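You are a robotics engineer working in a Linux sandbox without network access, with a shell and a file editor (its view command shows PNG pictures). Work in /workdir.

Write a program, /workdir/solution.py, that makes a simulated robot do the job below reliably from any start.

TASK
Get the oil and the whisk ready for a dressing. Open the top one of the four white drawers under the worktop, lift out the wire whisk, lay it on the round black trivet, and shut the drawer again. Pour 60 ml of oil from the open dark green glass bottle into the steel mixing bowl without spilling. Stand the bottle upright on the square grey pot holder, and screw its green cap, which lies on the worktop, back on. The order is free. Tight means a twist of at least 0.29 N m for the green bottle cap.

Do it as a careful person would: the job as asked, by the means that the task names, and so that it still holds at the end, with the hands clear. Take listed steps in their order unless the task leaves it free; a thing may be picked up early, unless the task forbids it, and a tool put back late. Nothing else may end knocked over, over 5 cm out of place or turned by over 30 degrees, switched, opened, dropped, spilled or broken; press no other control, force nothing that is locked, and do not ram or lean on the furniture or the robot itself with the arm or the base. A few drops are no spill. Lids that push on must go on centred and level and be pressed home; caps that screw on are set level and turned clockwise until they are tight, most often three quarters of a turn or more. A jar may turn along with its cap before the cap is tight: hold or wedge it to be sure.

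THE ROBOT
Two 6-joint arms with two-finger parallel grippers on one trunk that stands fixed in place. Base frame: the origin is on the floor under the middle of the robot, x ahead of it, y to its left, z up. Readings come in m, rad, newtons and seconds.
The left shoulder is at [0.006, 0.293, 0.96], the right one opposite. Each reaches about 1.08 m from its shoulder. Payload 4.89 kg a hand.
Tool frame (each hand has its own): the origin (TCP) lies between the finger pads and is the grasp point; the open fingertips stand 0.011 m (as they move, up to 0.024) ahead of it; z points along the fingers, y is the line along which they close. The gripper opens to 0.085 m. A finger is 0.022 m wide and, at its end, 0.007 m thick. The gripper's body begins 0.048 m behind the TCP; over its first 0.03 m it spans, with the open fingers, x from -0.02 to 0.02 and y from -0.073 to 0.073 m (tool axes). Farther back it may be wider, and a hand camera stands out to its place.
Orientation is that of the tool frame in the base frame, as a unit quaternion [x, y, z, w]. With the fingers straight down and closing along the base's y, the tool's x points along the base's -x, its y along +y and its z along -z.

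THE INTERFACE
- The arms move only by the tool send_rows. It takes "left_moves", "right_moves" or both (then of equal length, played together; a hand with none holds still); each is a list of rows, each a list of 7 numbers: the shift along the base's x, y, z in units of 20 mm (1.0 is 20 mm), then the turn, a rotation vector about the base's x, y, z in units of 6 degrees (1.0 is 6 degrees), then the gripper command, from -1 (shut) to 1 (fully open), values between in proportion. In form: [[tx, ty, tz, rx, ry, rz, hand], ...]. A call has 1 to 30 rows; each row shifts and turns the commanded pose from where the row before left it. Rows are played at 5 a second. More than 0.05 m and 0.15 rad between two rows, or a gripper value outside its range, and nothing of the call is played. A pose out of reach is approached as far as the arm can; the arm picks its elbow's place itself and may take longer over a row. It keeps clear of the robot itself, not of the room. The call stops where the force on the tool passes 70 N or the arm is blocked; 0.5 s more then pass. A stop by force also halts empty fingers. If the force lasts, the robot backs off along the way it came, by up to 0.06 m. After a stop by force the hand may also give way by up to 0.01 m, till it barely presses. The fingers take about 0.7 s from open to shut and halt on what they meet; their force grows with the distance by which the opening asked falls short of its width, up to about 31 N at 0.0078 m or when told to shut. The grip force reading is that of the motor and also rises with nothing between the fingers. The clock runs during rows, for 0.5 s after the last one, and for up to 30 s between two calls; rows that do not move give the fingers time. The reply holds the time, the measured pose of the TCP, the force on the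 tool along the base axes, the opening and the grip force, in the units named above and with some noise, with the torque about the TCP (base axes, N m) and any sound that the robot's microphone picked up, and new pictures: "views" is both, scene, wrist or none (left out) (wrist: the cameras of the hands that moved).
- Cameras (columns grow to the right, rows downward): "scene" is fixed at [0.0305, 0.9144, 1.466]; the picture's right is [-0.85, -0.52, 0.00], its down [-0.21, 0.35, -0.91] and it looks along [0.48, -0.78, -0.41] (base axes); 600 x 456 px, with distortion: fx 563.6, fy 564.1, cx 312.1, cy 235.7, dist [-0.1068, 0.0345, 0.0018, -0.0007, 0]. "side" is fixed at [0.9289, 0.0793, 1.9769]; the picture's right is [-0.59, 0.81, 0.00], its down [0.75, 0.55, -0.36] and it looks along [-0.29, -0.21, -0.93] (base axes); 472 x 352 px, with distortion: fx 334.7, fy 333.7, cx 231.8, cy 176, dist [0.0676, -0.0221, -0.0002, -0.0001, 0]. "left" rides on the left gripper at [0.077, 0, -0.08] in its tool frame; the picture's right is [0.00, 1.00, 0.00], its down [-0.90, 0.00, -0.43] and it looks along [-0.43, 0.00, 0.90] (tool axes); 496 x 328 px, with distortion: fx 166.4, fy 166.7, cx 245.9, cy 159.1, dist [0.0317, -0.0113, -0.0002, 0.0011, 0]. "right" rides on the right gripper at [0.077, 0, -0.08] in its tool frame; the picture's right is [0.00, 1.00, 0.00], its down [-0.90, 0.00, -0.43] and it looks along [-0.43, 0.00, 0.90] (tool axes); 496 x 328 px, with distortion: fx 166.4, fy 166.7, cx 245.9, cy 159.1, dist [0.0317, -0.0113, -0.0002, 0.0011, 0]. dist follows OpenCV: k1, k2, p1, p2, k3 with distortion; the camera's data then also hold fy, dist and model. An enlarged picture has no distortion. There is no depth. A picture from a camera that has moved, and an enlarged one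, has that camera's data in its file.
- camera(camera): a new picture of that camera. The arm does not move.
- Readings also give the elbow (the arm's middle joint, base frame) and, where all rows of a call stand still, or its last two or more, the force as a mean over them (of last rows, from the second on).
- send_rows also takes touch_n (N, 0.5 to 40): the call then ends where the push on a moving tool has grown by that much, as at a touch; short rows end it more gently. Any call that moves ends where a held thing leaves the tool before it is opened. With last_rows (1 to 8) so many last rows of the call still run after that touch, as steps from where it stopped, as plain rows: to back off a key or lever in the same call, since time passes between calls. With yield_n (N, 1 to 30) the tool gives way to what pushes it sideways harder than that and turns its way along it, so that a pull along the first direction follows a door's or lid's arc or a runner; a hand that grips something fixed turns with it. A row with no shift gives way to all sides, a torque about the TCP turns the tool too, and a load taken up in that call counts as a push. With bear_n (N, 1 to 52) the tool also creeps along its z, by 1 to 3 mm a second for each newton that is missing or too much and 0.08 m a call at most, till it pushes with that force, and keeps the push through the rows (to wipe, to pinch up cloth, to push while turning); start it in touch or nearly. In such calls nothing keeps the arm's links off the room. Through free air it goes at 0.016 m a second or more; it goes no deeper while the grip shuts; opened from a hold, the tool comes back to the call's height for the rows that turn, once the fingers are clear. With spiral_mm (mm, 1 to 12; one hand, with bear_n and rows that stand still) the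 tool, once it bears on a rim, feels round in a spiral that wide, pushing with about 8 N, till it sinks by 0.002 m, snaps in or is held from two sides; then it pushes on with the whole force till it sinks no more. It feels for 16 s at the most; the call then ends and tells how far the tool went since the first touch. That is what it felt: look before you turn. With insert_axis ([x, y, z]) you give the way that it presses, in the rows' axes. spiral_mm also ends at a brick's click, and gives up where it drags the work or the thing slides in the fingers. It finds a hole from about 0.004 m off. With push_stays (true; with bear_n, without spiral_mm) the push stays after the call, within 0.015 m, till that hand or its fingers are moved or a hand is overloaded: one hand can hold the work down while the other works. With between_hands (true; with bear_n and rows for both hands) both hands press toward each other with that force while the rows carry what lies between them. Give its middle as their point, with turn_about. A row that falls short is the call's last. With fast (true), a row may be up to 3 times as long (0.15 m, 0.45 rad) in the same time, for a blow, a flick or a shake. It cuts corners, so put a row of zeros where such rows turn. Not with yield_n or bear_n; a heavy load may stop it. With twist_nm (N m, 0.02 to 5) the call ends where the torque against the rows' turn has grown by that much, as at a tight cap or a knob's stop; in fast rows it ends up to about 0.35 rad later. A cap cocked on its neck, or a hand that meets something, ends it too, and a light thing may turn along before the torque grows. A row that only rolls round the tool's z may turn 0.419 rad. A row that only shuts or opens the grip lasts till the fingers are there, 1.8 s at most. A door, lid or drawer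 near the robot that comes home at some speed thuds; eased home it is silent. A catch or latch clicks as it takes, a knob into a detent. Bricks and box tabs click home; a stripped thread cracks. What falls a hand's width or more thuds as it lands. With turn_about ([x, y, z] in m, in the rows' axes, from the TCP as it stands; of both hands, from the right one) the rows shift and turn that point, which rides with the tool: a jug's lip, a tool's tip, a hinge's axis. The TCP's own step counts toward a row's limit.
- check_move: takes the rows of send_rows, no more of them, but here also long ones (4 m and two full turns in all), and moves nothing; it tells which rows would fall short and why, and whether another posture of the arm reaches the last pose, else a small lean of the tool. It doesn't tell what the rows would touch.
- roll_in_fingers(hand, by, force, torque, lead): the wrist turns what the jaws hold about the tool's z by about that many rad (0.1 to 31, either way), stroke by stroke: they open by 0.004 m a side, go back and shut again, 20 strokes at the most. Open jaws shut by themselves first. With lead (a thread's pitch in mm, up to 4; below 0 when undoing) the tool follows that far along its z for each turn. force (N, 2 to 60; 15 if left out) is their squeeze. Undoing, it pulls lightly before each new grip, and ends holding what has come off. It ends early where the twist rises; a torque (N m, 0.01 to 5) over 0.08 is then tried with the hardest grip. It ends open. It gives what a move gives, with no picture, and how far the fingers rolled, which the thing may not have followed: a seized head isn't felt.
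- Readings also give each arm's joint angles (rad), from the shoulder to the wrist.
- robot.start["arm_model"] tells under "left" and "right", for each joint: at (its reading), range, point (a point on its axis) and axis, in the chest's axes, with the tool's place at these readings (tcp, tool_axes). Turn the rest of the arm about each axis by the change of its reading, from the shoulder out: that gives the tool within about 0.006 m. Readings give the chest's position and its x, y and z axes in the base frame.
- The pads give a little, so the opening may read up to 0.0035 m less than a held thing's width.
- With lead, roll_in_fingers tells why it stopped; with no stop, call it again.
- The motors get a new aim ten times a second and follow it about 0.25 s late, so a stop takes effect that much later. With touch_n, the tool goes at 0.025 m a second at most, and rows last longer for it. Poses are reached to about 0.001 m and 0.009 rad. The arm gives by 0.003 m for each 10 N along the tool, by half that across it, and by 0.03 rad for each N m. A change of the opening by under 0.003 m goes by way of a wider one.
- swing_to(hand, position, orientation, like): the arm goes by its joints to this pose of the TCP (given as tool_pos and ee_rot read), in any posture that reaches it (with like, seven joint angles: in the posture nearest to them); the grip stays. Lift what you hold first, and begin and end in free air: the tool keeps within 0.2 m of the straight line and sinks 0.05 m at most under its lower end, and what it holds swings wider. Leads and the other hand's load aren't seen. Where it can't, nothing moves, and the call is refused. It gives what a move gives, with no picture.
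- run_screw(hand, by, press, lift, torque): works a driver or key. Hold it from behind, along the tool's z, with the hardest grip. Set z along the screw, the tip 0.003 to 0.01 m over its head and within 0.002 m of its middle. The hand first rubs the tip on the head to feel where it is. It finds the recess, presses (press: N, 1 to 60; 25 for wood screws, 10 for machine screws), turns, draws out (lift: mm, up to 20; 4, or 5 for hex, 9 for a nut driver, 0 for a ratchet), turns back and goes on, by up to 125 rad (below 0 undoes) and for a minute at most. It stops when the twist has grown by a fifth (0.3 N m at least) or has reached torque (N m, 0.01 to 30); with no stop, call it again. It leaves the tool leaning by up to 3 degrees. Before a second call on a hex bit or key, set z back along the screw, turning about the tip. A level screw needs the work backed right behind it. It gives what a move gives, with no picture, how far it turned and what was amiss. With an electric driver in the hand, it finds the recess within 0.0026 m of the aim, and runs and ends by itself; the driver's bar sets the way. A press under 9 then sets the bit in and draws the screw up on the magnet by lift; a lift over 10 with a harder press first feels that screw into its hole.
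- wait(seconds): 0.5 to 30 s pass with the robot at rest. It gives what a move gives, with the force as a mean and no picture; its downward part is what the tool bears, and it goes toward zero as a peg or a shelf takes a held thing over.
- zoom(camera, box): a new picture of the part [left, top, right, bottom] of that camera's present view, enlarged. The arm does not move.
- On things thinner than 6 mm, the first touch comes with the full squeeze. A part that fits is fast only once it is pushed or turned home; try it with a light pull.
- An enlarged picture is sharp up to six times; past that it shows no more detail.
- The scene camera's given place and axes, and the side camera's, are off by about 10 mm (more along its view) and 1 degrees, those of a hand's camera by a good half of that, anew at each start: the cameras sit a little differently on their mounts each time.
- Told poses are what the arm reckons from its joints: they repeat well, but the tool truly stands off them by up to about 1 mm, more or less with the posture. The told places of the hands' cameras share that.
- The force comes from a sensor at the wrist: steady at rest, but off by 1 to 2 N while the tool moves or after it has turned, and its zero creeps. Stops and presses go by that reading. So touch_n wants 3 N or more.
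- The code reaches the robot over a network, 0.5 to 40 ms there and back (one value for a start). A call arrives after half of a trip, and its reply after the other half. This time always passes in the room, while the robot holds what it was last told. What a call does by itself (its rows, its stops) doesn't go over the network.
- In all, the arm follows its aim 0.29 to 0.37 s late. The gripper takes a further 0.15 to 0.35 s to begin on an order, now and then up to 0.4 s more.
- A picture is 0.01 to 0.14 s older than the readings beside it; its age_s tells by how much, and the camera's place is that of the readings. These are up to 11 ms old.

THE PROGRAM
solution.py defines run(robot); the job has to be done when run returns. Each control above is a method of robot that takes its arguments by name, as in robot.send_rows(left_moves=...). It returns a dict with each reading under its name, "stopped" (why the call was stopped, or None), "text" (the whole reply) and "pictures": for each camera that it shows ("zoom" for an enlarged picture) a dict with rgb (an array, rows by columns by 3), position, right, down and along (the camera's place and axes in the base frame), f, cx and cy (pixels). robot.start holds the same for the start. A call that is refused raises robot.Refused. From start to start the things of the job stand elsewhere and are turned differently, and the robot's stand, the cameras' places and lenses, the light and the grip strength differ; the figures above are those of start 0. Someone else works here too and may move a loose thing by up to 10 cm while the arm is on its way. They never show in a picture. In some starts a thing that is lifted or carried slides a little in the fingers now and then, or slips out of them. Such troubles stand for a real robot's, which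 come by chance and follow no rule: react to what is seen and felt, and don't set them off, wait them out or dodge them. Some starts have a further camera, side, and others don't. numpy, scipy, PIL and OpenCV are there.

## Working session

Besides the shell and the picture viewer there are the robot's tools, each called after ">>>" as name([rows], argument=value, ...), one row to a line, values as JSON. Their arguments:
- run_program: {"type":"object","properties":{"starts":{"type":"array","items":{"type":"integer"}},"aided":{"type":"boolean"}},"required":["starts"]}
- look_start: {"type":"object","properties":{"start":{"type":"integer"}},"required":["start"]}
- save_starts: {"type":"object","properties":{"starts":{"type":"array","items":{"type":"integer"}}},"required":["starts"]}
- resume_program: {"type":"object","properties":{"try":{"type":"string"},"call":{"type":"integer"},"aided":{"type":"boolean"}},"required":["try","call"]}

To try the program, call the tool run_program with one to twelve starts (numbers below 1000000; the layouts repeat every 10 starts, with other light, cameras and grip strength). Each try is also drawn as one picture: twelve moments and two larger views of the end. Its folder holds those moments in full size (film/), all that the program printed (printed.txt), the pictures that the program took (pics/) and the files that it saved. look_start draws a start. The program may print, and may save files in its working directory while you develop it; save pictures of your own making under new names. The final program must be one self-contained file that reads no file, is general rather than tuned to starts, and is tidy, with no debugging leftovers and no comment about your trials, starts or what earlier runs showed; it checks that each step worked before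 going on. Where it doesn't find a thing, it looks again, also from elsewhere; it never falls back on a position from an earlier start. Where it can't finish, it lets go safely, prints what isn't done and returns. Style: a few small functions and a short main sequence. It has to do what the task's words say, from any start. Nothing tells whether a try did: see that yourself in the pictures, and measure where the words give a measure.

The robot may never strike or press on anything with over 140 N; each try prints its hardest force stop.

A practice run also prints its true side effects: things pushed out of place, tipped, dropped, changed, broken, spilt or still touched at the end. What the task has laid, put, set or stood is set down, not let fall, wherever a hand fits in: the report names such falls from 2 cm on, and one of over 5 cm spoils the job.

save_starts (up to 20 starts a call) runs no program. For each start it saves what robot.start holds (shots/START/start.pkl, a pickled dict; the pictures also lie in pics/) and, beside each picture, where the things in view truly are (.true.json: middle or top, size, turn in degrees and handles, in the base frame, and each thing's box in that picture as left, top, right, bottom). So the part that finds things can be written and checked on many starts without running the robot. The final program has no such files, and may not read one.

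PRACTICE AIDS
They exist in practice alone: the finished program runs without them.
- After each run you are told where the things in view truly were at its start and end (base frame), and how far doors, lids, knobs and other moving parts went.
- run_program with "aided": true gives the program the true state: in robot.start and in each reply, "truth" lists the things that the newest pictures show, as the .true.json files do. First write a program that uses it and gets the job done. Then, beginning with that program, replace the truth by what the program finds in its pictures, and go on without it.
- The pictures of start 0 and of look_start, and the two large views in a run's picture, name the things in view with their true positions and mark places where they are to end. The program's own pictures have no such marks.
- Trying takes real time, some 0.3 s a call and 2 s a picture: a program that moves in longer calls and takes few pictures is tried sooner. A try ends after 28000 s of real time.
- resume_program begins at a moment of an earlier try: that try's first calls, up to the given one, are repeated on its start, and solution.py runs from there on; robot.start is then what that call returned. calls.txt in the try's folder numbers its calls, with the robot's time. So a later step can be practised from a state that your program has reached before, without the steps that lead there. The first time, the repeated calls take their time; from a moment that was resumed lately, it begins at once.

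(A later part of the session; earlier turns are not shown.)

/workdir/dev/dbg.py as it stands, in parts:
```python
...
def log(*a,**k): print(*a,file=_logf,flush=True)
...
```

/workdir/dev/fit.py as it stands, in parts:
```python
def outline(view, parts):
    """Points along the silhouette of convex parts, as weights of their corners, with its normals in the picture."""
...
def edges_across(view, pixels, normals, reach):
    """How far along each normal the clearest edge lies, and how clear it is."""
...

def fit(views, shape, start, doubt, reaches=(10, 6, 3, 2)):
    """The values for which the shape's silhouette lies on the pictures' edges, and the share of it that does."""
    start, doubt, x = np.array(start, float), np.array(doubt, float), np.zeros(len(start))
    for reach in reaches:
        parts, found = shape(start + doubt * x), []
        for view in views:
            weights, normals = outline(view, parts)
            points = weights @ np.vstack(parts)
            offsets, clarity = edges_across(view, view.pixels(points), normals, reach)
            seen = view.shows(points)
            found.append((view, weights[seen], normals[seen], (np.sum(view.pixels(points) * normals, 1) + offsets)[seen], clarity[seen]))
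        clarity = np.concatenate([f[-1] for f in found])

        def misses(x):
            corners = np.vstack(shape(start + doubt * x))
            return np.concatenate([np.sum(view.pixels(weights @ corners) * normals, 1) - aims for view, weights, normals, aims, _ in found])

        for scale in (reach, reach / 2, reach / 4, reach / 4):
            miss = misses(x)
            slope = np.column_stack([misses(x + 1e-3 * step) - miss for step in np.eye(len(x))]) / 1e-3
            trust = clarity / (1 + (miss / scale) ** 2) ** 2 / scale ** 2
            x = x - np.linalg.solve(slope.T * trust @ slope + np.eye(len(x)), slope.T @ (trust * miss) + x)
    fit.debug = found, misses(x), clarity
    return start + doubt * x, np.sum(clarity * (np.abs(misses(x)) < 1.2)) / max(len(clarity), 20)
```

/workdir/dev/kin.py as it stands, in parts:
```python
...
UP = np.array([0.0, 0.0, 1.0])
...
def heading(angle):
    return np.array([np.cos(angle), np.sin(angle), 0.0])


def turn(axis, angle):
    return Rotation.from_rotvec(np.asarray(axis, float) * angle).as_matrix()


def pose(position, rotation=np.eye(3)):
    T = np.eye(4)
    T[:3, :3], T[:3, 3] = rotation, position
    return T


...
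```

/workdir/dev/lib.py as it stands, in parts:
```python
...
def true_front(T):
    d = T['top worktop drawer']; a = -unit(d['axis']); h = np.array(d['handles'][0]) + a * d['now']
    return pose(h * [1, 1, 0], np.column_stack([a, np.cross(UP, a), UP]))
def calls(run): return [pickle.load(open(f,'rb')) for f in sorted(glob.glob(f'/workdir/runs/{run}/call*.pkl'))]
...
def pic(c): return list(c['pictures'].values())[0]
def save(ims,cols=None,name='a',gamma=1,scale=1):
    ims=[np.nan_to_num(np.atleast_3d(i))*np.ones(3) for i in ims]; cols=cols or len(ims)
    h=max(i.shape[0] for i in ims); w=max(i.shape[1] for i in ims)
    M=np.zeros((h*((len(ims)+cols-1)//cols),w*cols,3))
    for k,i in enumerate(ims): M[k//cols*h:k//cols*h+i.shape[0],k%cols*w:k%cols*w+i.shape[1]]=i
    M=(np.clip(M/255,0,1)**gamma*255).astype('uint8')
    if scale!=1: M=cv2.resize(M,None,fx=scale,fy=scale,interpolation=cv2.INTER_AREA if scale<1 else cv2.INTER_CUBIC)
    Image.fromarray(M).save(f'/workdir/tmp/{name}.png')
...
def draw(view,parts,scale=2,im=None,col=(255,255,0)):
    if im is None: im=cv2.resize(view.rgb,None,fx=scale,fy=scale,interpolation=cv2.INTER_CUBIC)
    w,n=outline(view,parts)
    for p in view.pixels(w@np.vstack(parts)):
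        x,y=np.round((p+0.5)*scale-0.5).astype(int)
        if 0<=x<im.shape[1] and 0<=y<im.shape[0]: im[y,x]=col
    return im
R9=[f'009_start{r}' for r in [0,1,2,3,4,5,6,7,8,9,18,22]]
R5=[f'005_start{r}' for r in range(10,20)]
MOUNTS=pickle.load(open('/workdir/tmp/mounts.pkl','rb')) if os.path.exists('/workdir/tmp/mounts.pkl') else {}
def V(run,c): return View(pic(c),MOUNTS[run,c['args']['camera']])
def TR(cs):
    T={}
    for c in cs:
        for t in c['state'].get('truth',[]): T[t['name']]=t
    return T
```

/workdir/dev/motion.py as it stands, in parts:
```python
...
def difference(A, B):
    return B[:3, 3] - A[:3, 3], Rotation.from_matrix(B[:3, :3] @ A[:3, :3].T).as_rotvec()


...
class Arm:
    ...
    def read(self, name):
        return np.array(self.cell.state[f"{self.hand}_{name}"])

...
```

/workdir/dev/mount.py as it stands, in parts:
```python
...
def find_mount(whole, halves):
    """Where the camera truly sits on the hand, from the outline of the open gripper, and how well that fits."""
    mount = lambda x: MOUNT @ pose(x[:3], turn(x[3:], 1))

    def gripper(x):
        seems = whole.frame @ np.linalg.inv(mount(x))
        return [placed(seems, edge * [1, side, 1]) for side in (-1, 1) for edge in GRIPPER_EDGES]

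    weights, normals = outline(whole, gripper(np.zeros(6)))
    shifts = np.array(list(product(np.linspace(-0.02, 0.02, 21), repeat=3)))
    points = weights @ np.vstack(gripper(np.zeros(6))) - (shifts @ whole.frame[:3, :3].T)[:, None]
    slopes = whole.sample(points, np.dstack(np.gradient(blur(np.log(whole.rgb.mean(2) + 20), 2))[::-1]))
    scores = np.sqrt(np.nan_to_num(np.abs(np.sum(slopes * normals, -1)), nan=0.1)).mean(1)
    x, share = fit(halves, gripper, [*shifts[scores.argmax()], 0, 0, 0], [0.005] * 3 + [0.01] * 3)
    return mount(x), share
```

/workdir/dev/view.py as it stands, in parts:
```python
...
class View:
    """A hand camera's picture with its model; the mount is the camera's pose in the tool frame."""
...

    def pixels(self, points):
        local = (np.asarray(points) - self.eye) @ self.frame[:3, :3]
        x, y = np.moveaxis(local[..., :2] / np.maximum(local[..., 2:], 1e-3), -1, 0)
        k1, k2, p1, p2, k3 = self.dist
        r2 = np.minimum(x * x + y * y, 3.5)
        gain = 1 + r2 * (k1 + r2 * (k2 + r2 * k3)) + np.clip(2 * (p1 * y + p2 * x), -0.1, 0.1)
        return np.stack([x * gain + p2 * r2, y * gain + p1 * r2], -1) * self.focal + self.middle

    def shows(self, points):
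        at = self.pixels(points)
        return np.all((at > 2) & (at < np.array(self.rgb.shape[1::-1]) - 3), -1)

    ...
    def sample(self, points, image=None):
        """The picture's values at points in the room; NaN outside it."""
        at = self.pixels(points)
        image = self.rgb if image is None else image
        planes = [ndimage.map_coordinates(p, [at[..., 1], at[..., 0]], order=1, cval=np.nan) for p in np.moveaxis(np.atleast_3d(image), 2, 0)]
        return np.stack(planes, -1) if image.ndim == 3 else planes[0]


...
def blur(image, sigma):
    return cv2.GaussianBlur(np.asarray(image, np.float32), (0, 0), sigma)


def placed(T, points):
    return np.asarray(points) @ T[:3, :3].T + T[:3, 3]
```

View /workdir/tmp/a.png

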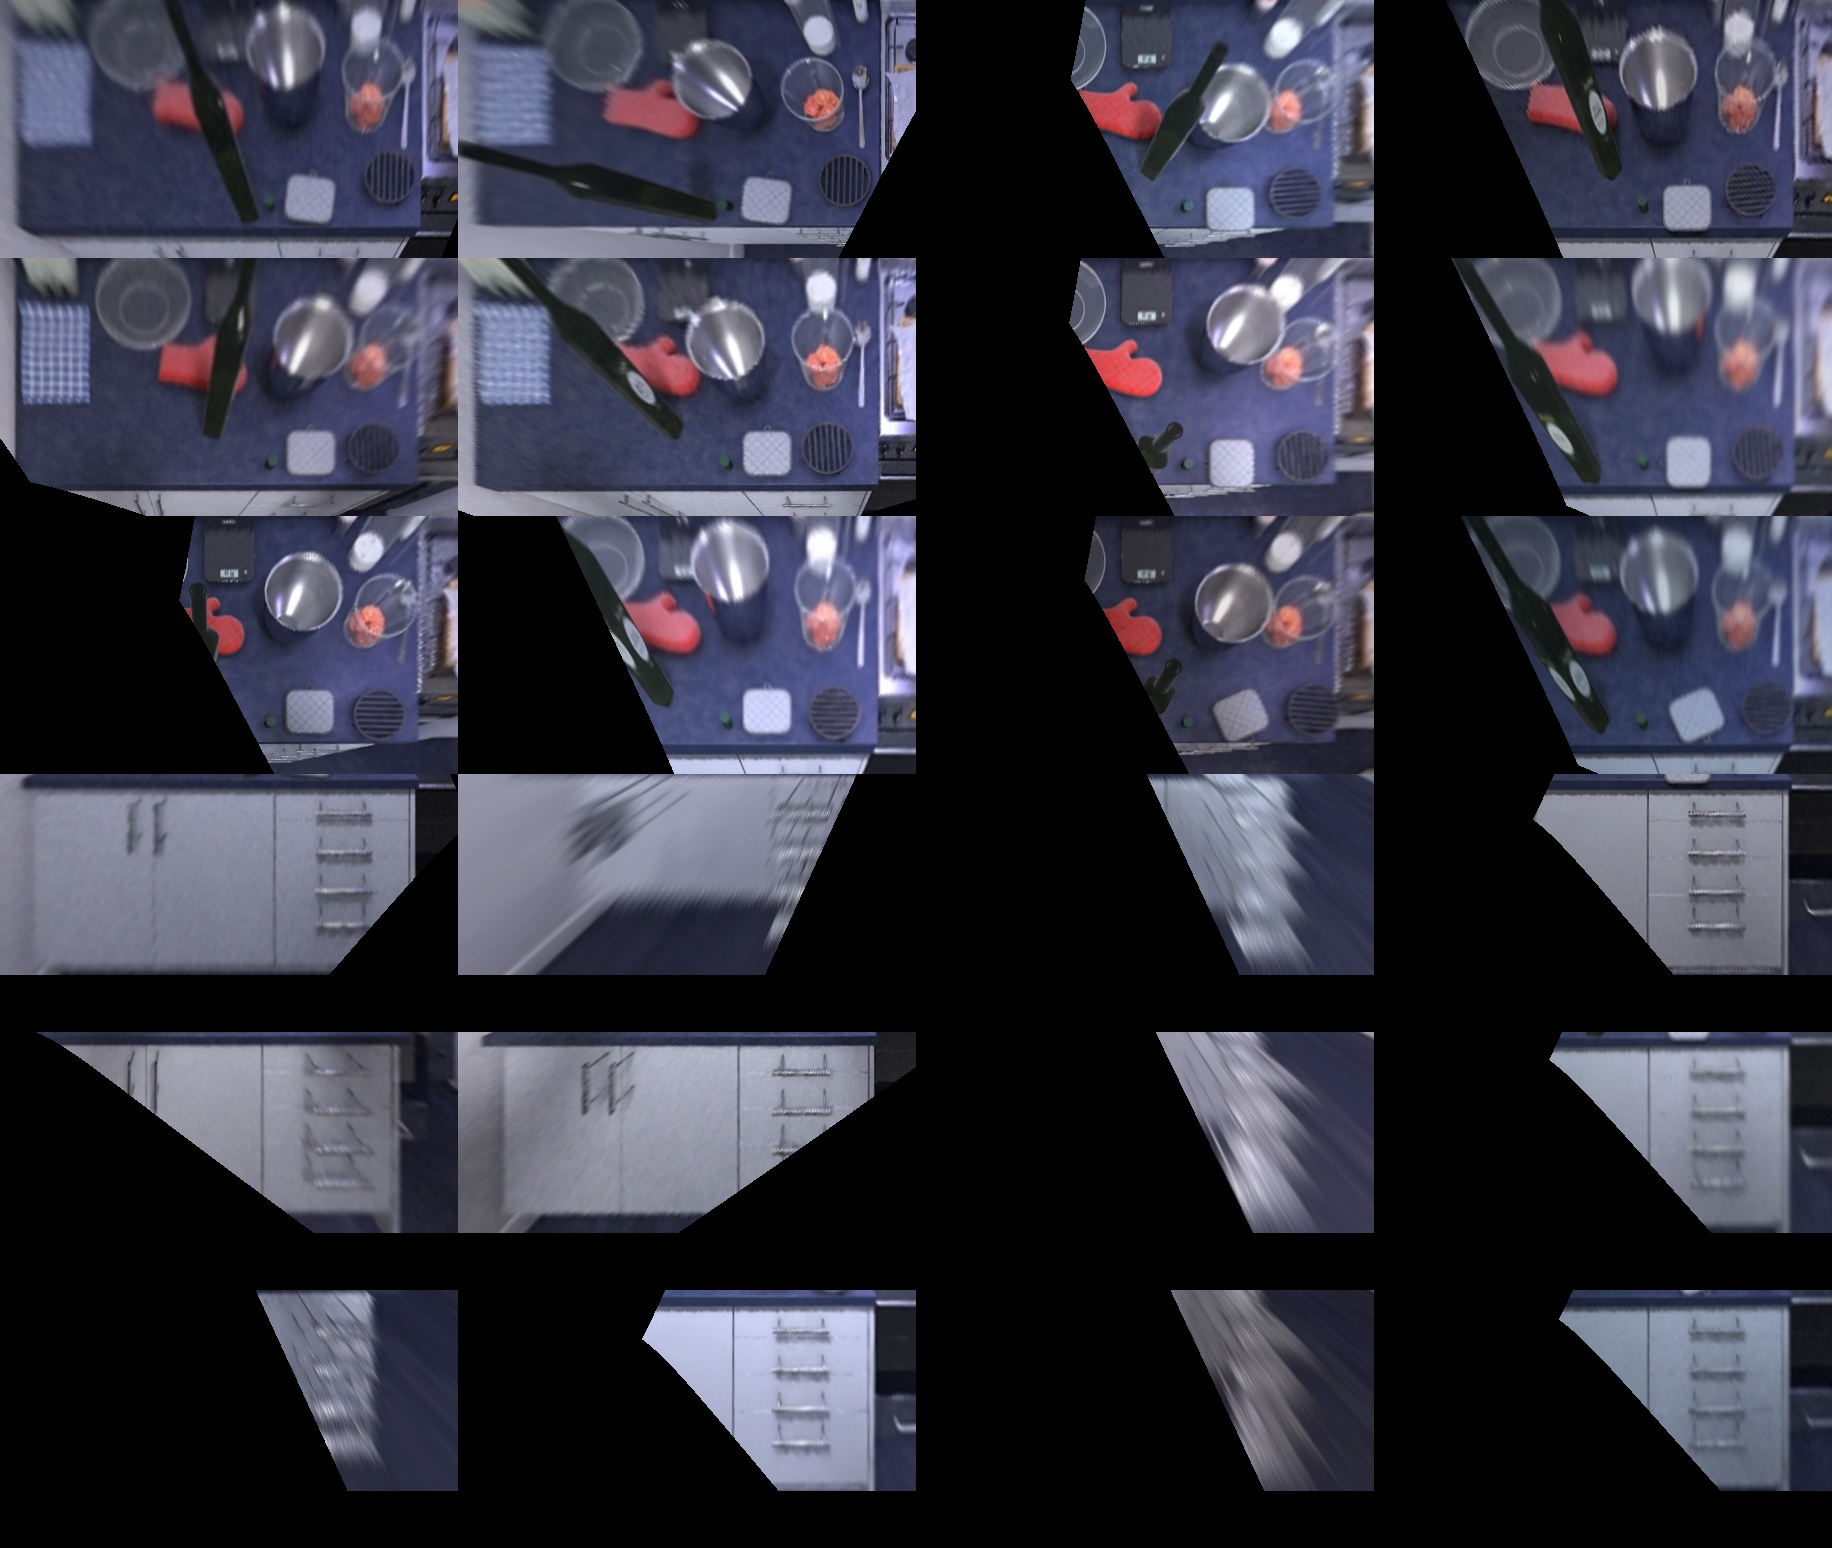

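```bash
cd /workdir/dev && cat > counter.py <<'E'


WORKTOP, HANDLE = 0.87, 0.762


def standing(x, y, yaw=0.0, z=WORKTOP):
    return pose([x, y, z], turn(UP, yaw))


def ring(radius, z, square=0.0, count=32):
    """A level circle, or a square of that half side more with the circle for its corners."""
    angles = (np.arange(count) + 0.5) * 2 * np.pi / count
    around = np.column_stack([np.cos(angles), np.sin(angles), 0 * angles])
    return radius * around + square * np.sign(around) + z * UP


def front_shape(x):
    bar = np.vstack([ring(0.006, u, count=12) for u in (-0.1, 0.1)])[:, [0, 2, 1]]
    lines = [[[0.012, -0.25, 0.83], [0.012, 0.7, 0.83]], [[0.012, -0.25, WORKTOP], [0.012, 0.7, WORKTOP]]]
    return [placed(standing(*x, z=0), part) for part in lines + [bar + (HANDLE - 0.135 * k) * UP for k in range(4)]]


def find_front(view):
    """The frame of the cupboards' front, under the middle of the drawers' handles, and how clearly it shows."""
    light = np.log(view.rgb.mean(2) + 10)
    depths, lengths, azimuths = np.arange(0.25, 1.1, 0.006), np.arange(-1.2, 1.2, 0.01), np.radians(np.arange(-90, 91, 1.5))
    scores = []
    for azimuth in azimuths:
        edge = depths[:, None, None] * heading(azimuth) + lengths[::3, None] * heading(azimuth + np.pi / 2) + 0.83 * UP
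        under, below, over = (view.sample(edge + z * UP, light) for z in (-0.025, -0.14, 0.02))
        scores.append(np.nansum(np.clip(np.minimum(under, below) - over, -0.1, 0.8), 1) * (depths > view.eye @ heading(azimuth) + 0.1))
    i, j = np.unravel_index(np.argmax(scores), np.shape(scores))
    feet = (depths[j] - 0.012) * heading(azimuths[i]) + lengths[:, None] * heading(azimuths[i] + np.pi / 2)
    strips = np.array([view.sample(feet[:, None] + (HANDLE - 0.135 * k + np.linspace(-0.04, 0.04, 21))[:, None] * UP, light) for k in range(4)])
    barred = np.nan_to_num(np.clip(strips.std(2), 0, 0.1), nan=0.03).mean(0)
    foot = feet[np.convolve(barred, np.repeat([-1, 1, 1, -1], 10)[1:], "same").argmax()]
    return np.array([*foot[:2], azimuths[i]]), np.max(scores) * 0.03 / 0.8
E
echo "kin motion view fit mount counter" > parts.txt
cat > t.py <<'E'
from lib import *
import time
ims=[]
for r in R9+R5:
    c=calls(r); F=true_front(TR(c)); vs=[V(r,c[k]) for k in (0,5 if r in R9 else 2)]
    t=time.time();res=[find_front(v) for v in vs]; k=int(res[1][1]>res[0][1])
    err=lambda x:(((x[:2]-F[:2,3])@F[:2,:2]*1000).round(1),np.degrees(x[2]-np.arctan2(F[1,0],F[0,0])).round(2))
    zs=[V(r,c[5*k+j]) for j in (3,4)] if r in R9 else [vs[k]]
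    x,s=fit(zs,front_shape,res[k][0],[.01,.01,.02],(6,4,2,2))
    print(r,[round(q[1],2) for q in res],*err(res[k][0]),*err(x),round(s,2),round(time.time()-t,1))
    if r in R9[:3]: ims+=[draw(v,front_shape(x),2) for v in zs]
save(ims,2)
E
python3 t.py | sed 's/np.float64//g'
```

```text
009_start0 [np.float32(1.09), np.float32(0.69)] [-12.8  -7.4] -1.5 [ -8.2 -11.9] -1.15 0.62 0.6
009_start1 [np.float32(0.23), np.float32(0.92)] [-12.1   1.7] -1.5 [-10.7   0.5] -1.5 0.57 0.6
009_start2 [np.float32(1.0), np.float32(1.41)] [10.  7.] 0.0 [2.8 6.4] 0.12 0.57 0.6
009_start3 [np.float32(0.23), np.float32(0.74)] [-4.2 -6.4] -1.5 [-3.2  4.2] -0.21 0.48 0.6
009_start4 [np.float32(0.29), np.float32(0.74)] [-15.8  -7.1] -1.5 [-11.6 -14.8] -1.57 0.46 0.6
009_start5 [np.float32(0.25), np.float32(0.72)] [-9.6 -6.5] -1.5 [-5.4  2.5] 0.17 0.58 0.6
009_start6 [np.float32(0.22), np.float32(0.79)] [-4.2 -6.4] -1.5 [ 0.2 -1.8] -0.02 0.51 0.6
009_start7 [np.float32(0.38), np.float32(0.84)] [-13.   -5.4] -3.0 [-10.6 -14. ] -1.56 0.55 0.6
009_start8 [np.float32(1.04), np.float32(0.24)] [ 6.4 -2.8] 0.0 [-0.3  1.1] 0.06 0.46 0.6
009_start9 [np.float32(0.26), np.float32(0.58)] [ -9.8 -15.5] -3.0 [ -8.8 -21.1] -2.29 0.5 0.6
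009_start18 [np.float32(1.07), np.float32(0.24)] [ 12.4 -12.8] 0.0 [  6.2 -19.1] 0.82 0.6 0.6
009_start22 [np.float32(1.0), np.float32(1.4)] [10. -3.] 0.0 [ 3.9 -0.7] 0.0 0.59 0.6
005_start10 [np.float32(1.1), np.float32(0.78)] [-6.3  1.8] -1.5 [-7.2  2.2] 0.27 0.61 0.5
005_start11 [np.float32(0.26), np.float32(0.88)] [-12.3  -8.2] -1.5 [-8.5 -3.3] -1.03 0.61 0.5
005_start12 [np.float32(0.95), np.float32(1.41)] [16.2  7. ] 0.0 [5.6 6.2] -0.14 0.93 0.5
005_start13 [np.float32(0.23), np.float32(0.84)] [ 1.9 -6.6] -1.5 [-6.7  1.2] -0.1 0.59 0.6
005_start14 [np.float32(0.23), np.float32(0.78)] [-9.6 -8. ] -1.5 [-7.2 -6.2] -0.98 0.75 0.6
005_start15 [np.float32(0.24), np.float32(0.76)] [-3.  -7.4] -1.5 [-0.9 -3.8] 0.73 0.56 0.6
005_start16 [np.float32(0.23), np.float32(0.81)] [ 2.1 -6.6] -1.5 [ 1.2 -6.2] 0.64 0.78 0.6
005_start17 [np.float32(0.35), np.float32(0.79)] [ -5.7 -12.9] 0.0 [-10.4  -7.3] 0.54 0.58 0.6
005_start18 [np.float32(1.07), np.float32(0.26)] [12.6 -2.8] 0.0 [-2.9 -5.8] -0.54 0.84 0.6
005_start19 [np.float32(0.22), np.float32(0.6)] [  4.3 -19.5] -1.5 [ -4.8 -29.4] -1.42 0.63 0.6
```

View /workdir/tmp/a.png

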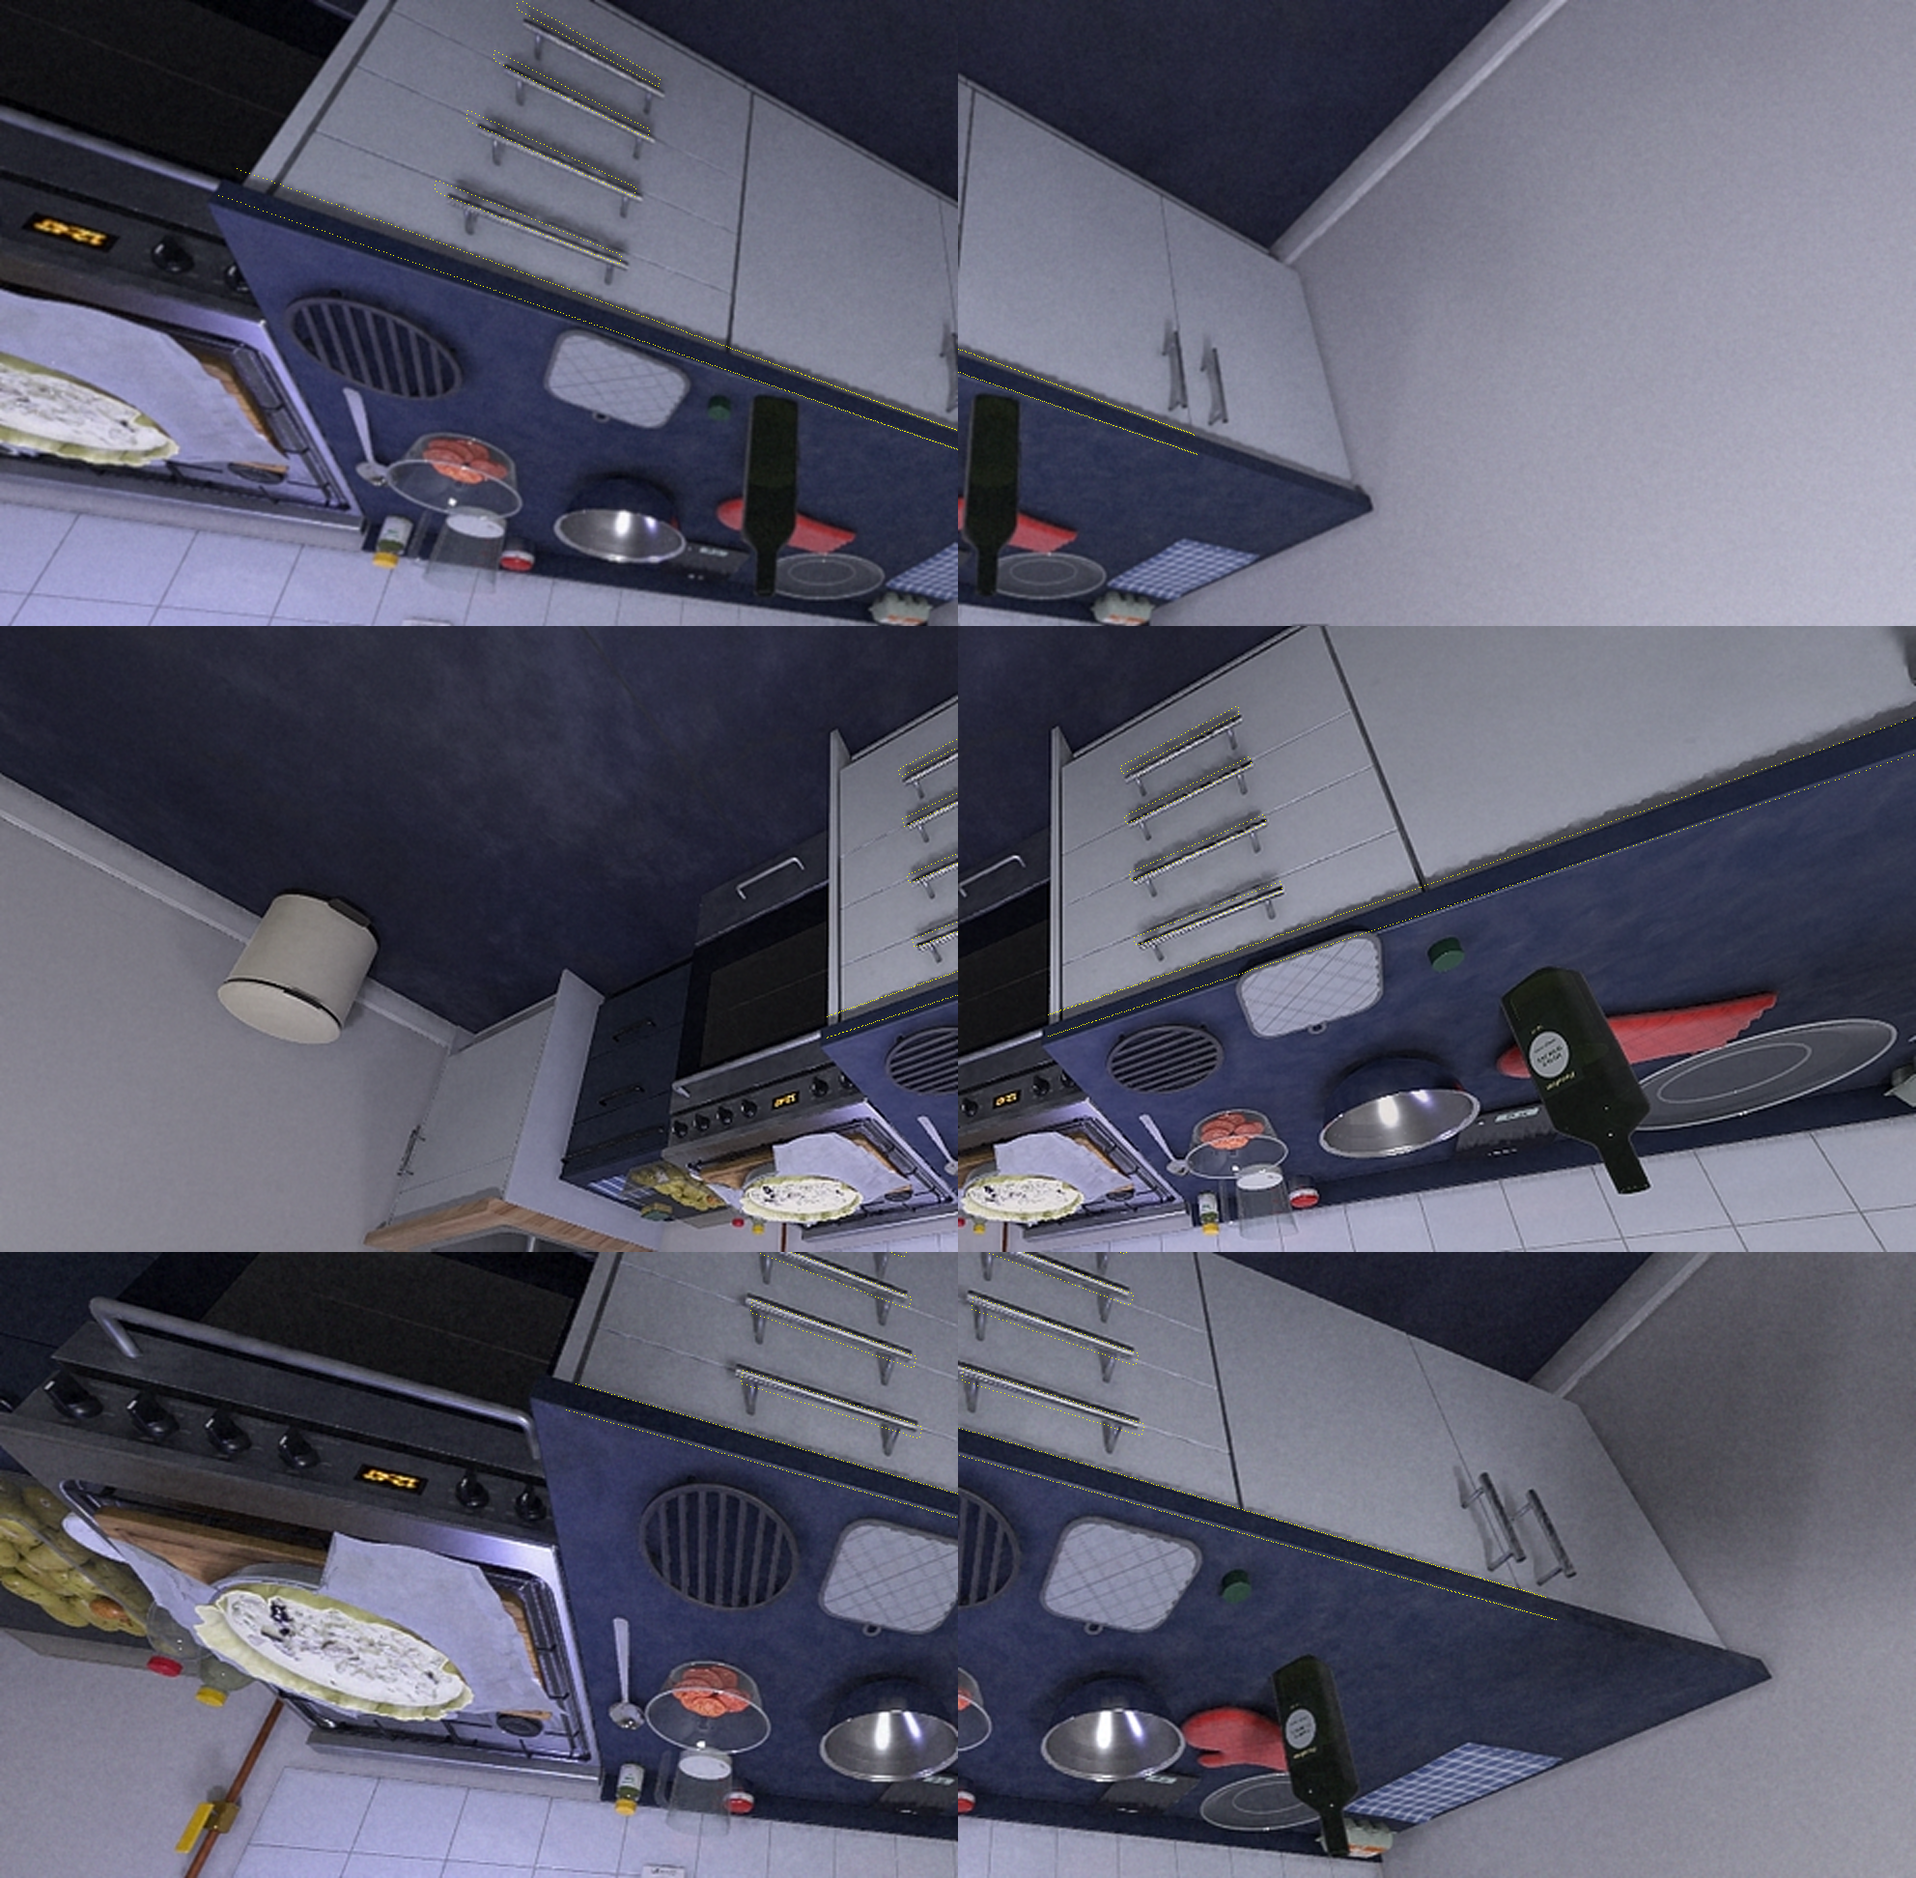

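```bash
cd /workdir/dev && python3 - <<'E'
s=open('fit.py').read()
s=s[:s.index("def fit(")]+'''def traced(view, shape, values, doubt):
    """The visible silhouette: its pixels, its normals and how the pixels shift with each value."""
    parts = shape(values)
    weights, normals = outline(view, parts)
    seen = view.shows(weights @ np.vstack(parts))
    pixels, *others = (view.pixels(weights[seen] @ np.vstack(shape(values + 0.01 * step))) for step in [0, *np.diag(doubt)])
    return pixels, normals[seen], 100 * np.stack(others - pixels, -1)


def search(views, shape, values, doubt):
    """The values, within about twice the doubt, for which most edges run along the silhouette."""
    rng = np.random.default_rng(0)
    for spread in (2, 0.8, 0.3, 0.1):
        tries, scores = rng.uniform(-spread, spread, (1500, len(values))), np.zeros(1500)
        for view in views:
            pixels, normals, shifts = traced(view, shape, values, doubt)
            if len(pixels):
                grain = blur(view.grain, 0.5 + 0.05 * spread * np.linalg.norm(shifts) / len(pixels) ** 0.5)
                grain = cv2.remap(grain, (pixels + np.moveaxis(shifts @ tries.T, 2, 0)).astype(np.float32), None, cv2.INTER_LINEAR)
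                scores += np.real((grain @ [1, 1j]) @ (normals @ [1, -1j]) ** 2)
        values = values + doubt * tries[scores.argmax()]
    return values


def fit(views, shape, start, doubt):
    """The values for which the shape's silhouette lies on the pictures' edges, and the share of it that does."""
    start, doubt = np.array(start, float), np.array(doubt, float)
    values = search(views, shape, start, doubt)
    for reach in (4, 3, 2, 2):
        traces = [traced(view, shape, values, doubt) for view in views]
        slopes = np.vstack([np.einsum("ni,nij->nj", normals, shifts) for _, normals, shifts in traces])
        if len(slopes) < 12:
            return values, 0.0
        offsets, clarity = np.hstack([edges_across(view, *trace[:2], reach) for view, trace in zip(views, traces) if len(trace[0])])
        step = np.zeros(len(values))
        for scale in (reach / 2, reach / 4, reach / 4):
            trust = clarity / (scale + (offsets - slopes @ step) ** 2 / scale) ** 2
            step = np.linalg.solve(slopes.T * trust @ slopes + np.eye(len(step)), slopes.T @ (trust * offsets) - (values - start) / doubt)
        values = values + doubt * step
    return values, np.mean(clarity * (np.abs(offsets - slopes @ step) < 1.2))
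'''
open('fit.py','w').write(s)
s=open('view.py').read()
s=s.replace('''    def pixels(''','''    @cached_property
    def grain(self):
        """At each pixel the doubled direction across its edge, about as long as the root of the contrast."""
        rows, columns = np.gradient(blur(2 * np.sqrt(self.rgb + 10), 0.7), axis=(0, 1))
        doubled = np.sum((columns + 1j * rows) ** 2, 2)
        return np.dstack([doubled.real, doubled.imag]) / (np.abs(doubled)[..., None] + 0.1) ** 0.8

    def pixels(''')
open('view.py','w').write(s)
s=open('kin.py').read()
open('kin.py','w').write("from functools import cached_property\n"+s)
s=open('mount.py').read()
a=s.index("    weights, normals");b=s.index("    return mount(x)")
s=s[:a]+'''    shift = search([whole], lambda x: gripper([*x, 0, 0, 0]), np.zeros(3), np.array([0.007, 0.007, 0.01]))
    x, share = fit(halves, gripper, [*shift, 0, 0, 0], [0.002] * 3 + [0.01] * 3)
'''+s[b:]
open('mount.py','w').write(s)
s=open('counter.py').read()
s=s.replace("[0.012, 0.7, WORKTOP]]]","[0.012, 0.7, WORKTOP]],\n             list(product([0.03], [0.244, 0.25], [0.3, 0.8]))]")
open('counter.py','w').write(s)
E
cat > t.py <<'E'
from lib import *
import time
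for r in R9:
    c=calls(r)
    for h,k in (('left',0),('right',5 if r in R9 else 2)):
        vs=[View(pic(q)) for q in c[k:k+3]]; t=time.time()
        M,s=find_mount(vs[0],vs[1:] if r in R9 else vs[:2]); print('%.2f %.2f'%(s,np.degrees(np.linalg.norm(difference(M,MOUNTS[r,h])[1]))),end=', ')
print(time.time()-t)
for r in R9:
    c=calls(r); F=true_front(TR(c)); vs=[V(r,c[k]) for k in (0,5 if r in R9 else 2)]
    t=time.time();res=[find_front(v) for v in vs]; k=int(res[1][1]>res[0][1])
    err=lambda x:(((x[:2]-F[:2,3])@F[:2,:2]*1000).round(1),np.degrees(x[2]-np.arctan2(F[1,0],F[0,0])).round(2))
    zs=[V(r,c[5*k+j]) for j in (3,4)] if r in R9 else [vs[k]]
    x,s=fit(zs,front_shape,res[k][0],[.01,.012,.03])
    al=[V(r,c[j]) for j in (3,4,8,9,11,13,15,17,19,21)]; al=[v for v in al if (v.eye-F[:3,3])@F[:3,0]<-.15]
    e1=fit(al,lambda x:[placed(F,[[x[0],-.25,x[1]],[x[0],.7,x[1]]]),placed(F,[[x[0],-.25,x[2]],[x[0],.7,x[2]]])],[.012,.83,.87],[.002]*3)
    e2=fit(al,lambda x:[placed(F,list(product([x[0]],x[1:],[.3,.8])))],[.03,.244,.25],[.002]*3)
    print(r,*err(x),round(s,2),*e1,*e2)
E
python3 t.py | sed 's/np.float64//g'
```

```text
1.00 0.00, 1.00 0.00, 1.00 0.00, 1.00 0.01, 0.99 0.00, 1.00 0.00, 1.00 0.01, 1.00 0.00, 1.00 0.00, 1.00 0.00, 1.00 0.00, 1.00 0.00, 1.00 0.00, 1.00 0.00, 1.00 0.00, 1.00 0.01, 1.00 0.00, 1.00 0.00, 0.99 0.00, 1.00 0.00, 1.00 0.00, 1.00 0.01, 1.00 0.00, 1.00 0.00, 0.22548151016235352
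009_start0 [5.5 1.6] 0.58 0.66 [0.0141 0.8344 0.8677] 0.9992441016663774 [0.0302 0.2442 0.2517] 0.8577431022741233
009_start1 [3.6 5.7] -0.11 0.64 [0.0144 0.8314 0.8666] 0.7892778722241033 [0.0341 0.249  0.2491] 0.9950372208436724
009_start2 [2.8 0.3] 0.11 0.6 [0.0116 0.8353 0.87  ] 0.9993236332841743 [0.0382 0.2483 0.2553] 0.9625795976507349
009_start3 [-1.   0.5] 0.11 0.55 [0.0139 0.8347 0.867 ] 0.9863842662632375 [0.0291 0.2445 0.2508] 0.991304347826087
009_start4 [-4.3  2.3] -0.05 0.62 [0.0115 0.8326 0.8667] 1.0 [0.0295 0.2476 0.2476] 1.0
009_start5 [-5.2  3.1] 0.18 0.6 [0.0107 0.8328 0.8657] 0.9917763157894737 [0.0287 0.2487 0.2488] 1.0
009_start6 [5.3 1.6] -0.08 0.68 [0.0143 0.834  0.8681] 1.0 [0.029  0.2436 0.2499] 0.9968290639960248
009_start7 [3.4 1. ] 0.66 0.73 [0.016  0.8304 0.8649] 0.9458331972181886 [0.0399 0.2477 0.2548] 0.936
009_start8 [4.3 3.5] 0.6 0.67 [0.0138 0.8341 0.8674] 0.9977952952254309 [0.0279 0.2462 0.2533] 0.9914163090128756
009_start9 [-1.6 -1.2] -0.11 0.68 [0.0133 0.8338 0.8679] 0.9479522388613685 [0.0308 0.2439 0.2501] 0.9908256880733946
009_start18 [6.5 1.9] 0.86 0.67 [0.0145 0.8346 0.8675] 0.9600997506234414 [0.029  0.2445 0.2517] 0.9914163090128756
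009_start22 [ 1.6 -1. ] -0.19 0.76 [0.0183 0.8264 0.8614] 0.9475180355636207 [0.0377 0.2466 0.2536] 0.9844327222469241
```

```bash
cd /workdir/dev && python3 - <<'E'
s=open('counter.py').read()
a=s.index("def front_shape");b=s.index("def find_front")
s=s[:a]+'''def front_shape(x):
    """The worktop's edge and the joint beside the drawers."""
    faces = [product([0.0135], [-0.25, 0.7], [0.834, 0.8675]), product([0.03], [0.244, 0.251], [0.3, 0.8])]
    return [placed(standing(*x, z=0), list(face)) for face in faces]


'''+s[b:]
open('counter.py','w').write(s)
E
cat > t.py <<'E'
from lib import *
import time
for r in R9:
    c=calls(r); T=TR(c); F=true_front(T); vs=[V(r,c[k]) for k in (0,5 if r in R9 else 2)]
    t=time.time();res=[find_front(v) for v in vs]; k=int(res[1][1]>res[0][1])
    err=lambda x:(((x[:2]-F[:2,3])@F[:2,:2]*1000).round(1),np.degrees(x[2]-np.arctan2(F[1,0],F[0,0])).round(2))
    zs=[V(r,c[5*k+j]) for j in (3,4)] if r in R9 else [vs[k]]
    x,s=fit(zs,front_shape,res[k][0],[.01,.012,.03])
    print(r,*err(x),round(s,2))
print(T)
ims=[]
def crop(v,p,rad,n=330):
    q=v.pixels(np.array(p)); s=rad*v.focal[0]/((p-v.eye)@v.frame[:3,2]); k=n/2/s
    return cv2.warpAffine(v.rgb,np.array([[-k,0,n/2+k*q[0]],[0,-k,n/2+k*q[1]]]),(n,n),flags=cv2.INTER_CUBIC)
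for name,rad in (('olive oil bottle',.17),('trivet',.12),('steel mixing bowl',.16)):
  for r in [R9[i] for i in (0,1,2,3,7)]:
    c=calls(r); p=np.array(TR(c)[name]['centre']); vs=[V(r,c[j]) for j in (3,4,8,9,11,13,15,17,19,21)]
    v=min([v for v in vs if v.shows(p+rad*.6*np.vstack([np.eye(3),-np.eye(3)])).all()] or vs,key=lambda v:np.linalg.norm(v.eye-p)); ims.append(crop(v,p,rad))
save(ims,5,gamma=.7)
E
python3 t.py | sed 's/np.float64//g'
```

```text
009_start0 [1.  0.7] -0.0 0.96
009_start1 [-1.7  3.7] -0.11 1.0
009_start2 [-0.9 -3.2] 0.11 0.98
009_start3 [1.2 0.2] 0.23 0.99
009_start4 [-3.2  2.2] -0.0 1.0
009_start5 [-3.6  3. ] 0.28 0.99
009_start6 [ 1.2 -0.3] 0.04 1.0
009_start7 [-1.2  0.3] 0.01 1.0
009_start8 [0.5 2.9] 0.03 0.99
009_start9 [-0.1 -1.1] -0.03 0.99
009_start18 [2.6 1.2] 0.25 1.0
009_start22 [ 0.2 -3.5] -0.0 0.99
{'top worktop drawer': {'name': 'top worktop drawer', 'centre': [0.918, -0.247, 0.746], 'handles': [[0.672, -0.247, 0.762]], 'moves': 'slides', 'axis': [-1.0, 0.0, 0.0], 'now': 0.0, 'shut_open': [0.0, 0.475]}, 'trivet': {'name': 'trivet', 'centre': [0.799, -0.339, 0.879], 'size': [0.18, 0.18, 0.018], 'yaw': 3.0, 'tilt': 0, 'foot_top_z': [0.87, 0.888]}, 'olive oil bottle': {'name': 'olive oil bottle', 'centre': [0.881, 0.206, 1.016], 'size': [0.07, 0.07, 0.292], 'yaw': 70.0, 'tilt': 0, 'foot_top_z': [0.87, 1.162]}, 'steel mixing bowl': {'name': 'steel mixing bowl', 'centre': [1.02, -0.05, 0.922], 'size': [0.22, 0.217, 0.105], 'yaw': -90.0, 'tilt': 0, 'foot_top_z': [0.87, 0.975]}, 'pot holder': {'name': 'pot holder', 'centre': [0.8, -0.13, 0.876], 'size': [0.162, 0.171, 0.012], 'yaw': -90.0, 'tilt': 0, 'foot_top_z': [0.87, 0.882]}, 'green bottle cap': {'name': 'green bottle cap', 'centre': [0.75, 0.01, 0.881], 'size': [0.033, 0.033, 0.022], 'yaw':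 -90.0, 'tilt': 0, 'foot_top_z': [0.87, 0.892]}, 'tomato slice': {'name': 'tomato slice', 'centre': [1.116, -0.344, 0.882], 'size': [0.058, 0.058, 0.005], 'yaw': -36.0, 'tilt': 0, 'foot_top_z': [0.879, 0.884]}, 'oven glove': {'name': 'oven glove', 'centre': [1.087, 0.241, 0.884], 'size': [0.292, 0.18, 0.028], 'yaw': -99.0, 'tilt': 0, 'foot_top_z': [0.87, 0.898]}, 'clear plastic bowl': {'name': 'clear plastic bowl', 'centre': [1.085, -0.325, 0.906], 'size': [0.188, 0.183, 0.071], 'yaw': -90.0, 'tilt': 0, 'foot_top_z': [0.87, 0.941]}, 'oven temperature dial': {'name': 'oven temperature dial', 'centre': [0.862, -0.565, 0.808], 'handles': [[0.852, -0.565, 0.808]], 'moves': 'turns', 'axis': [1.0, 0.0, 0.0], 'pivot': [0.872, -0.565, 0.808], 'now': 0.0, 'shut_open': [0.0, 280.0]}, 'oven timer dial': {'name': 'oven timer dial', 'centre': [0.862, -0.627, 0.808], 'handles': [[0.852, -0.627, 0.808]], 'moves': 'turns', 'axis': [1.0, 0.0, 0.0], 'pivot': [0.872, -0.627, 0.808], 'now': 0.0, 'shut_open': [0.0, 300.0]}}
```

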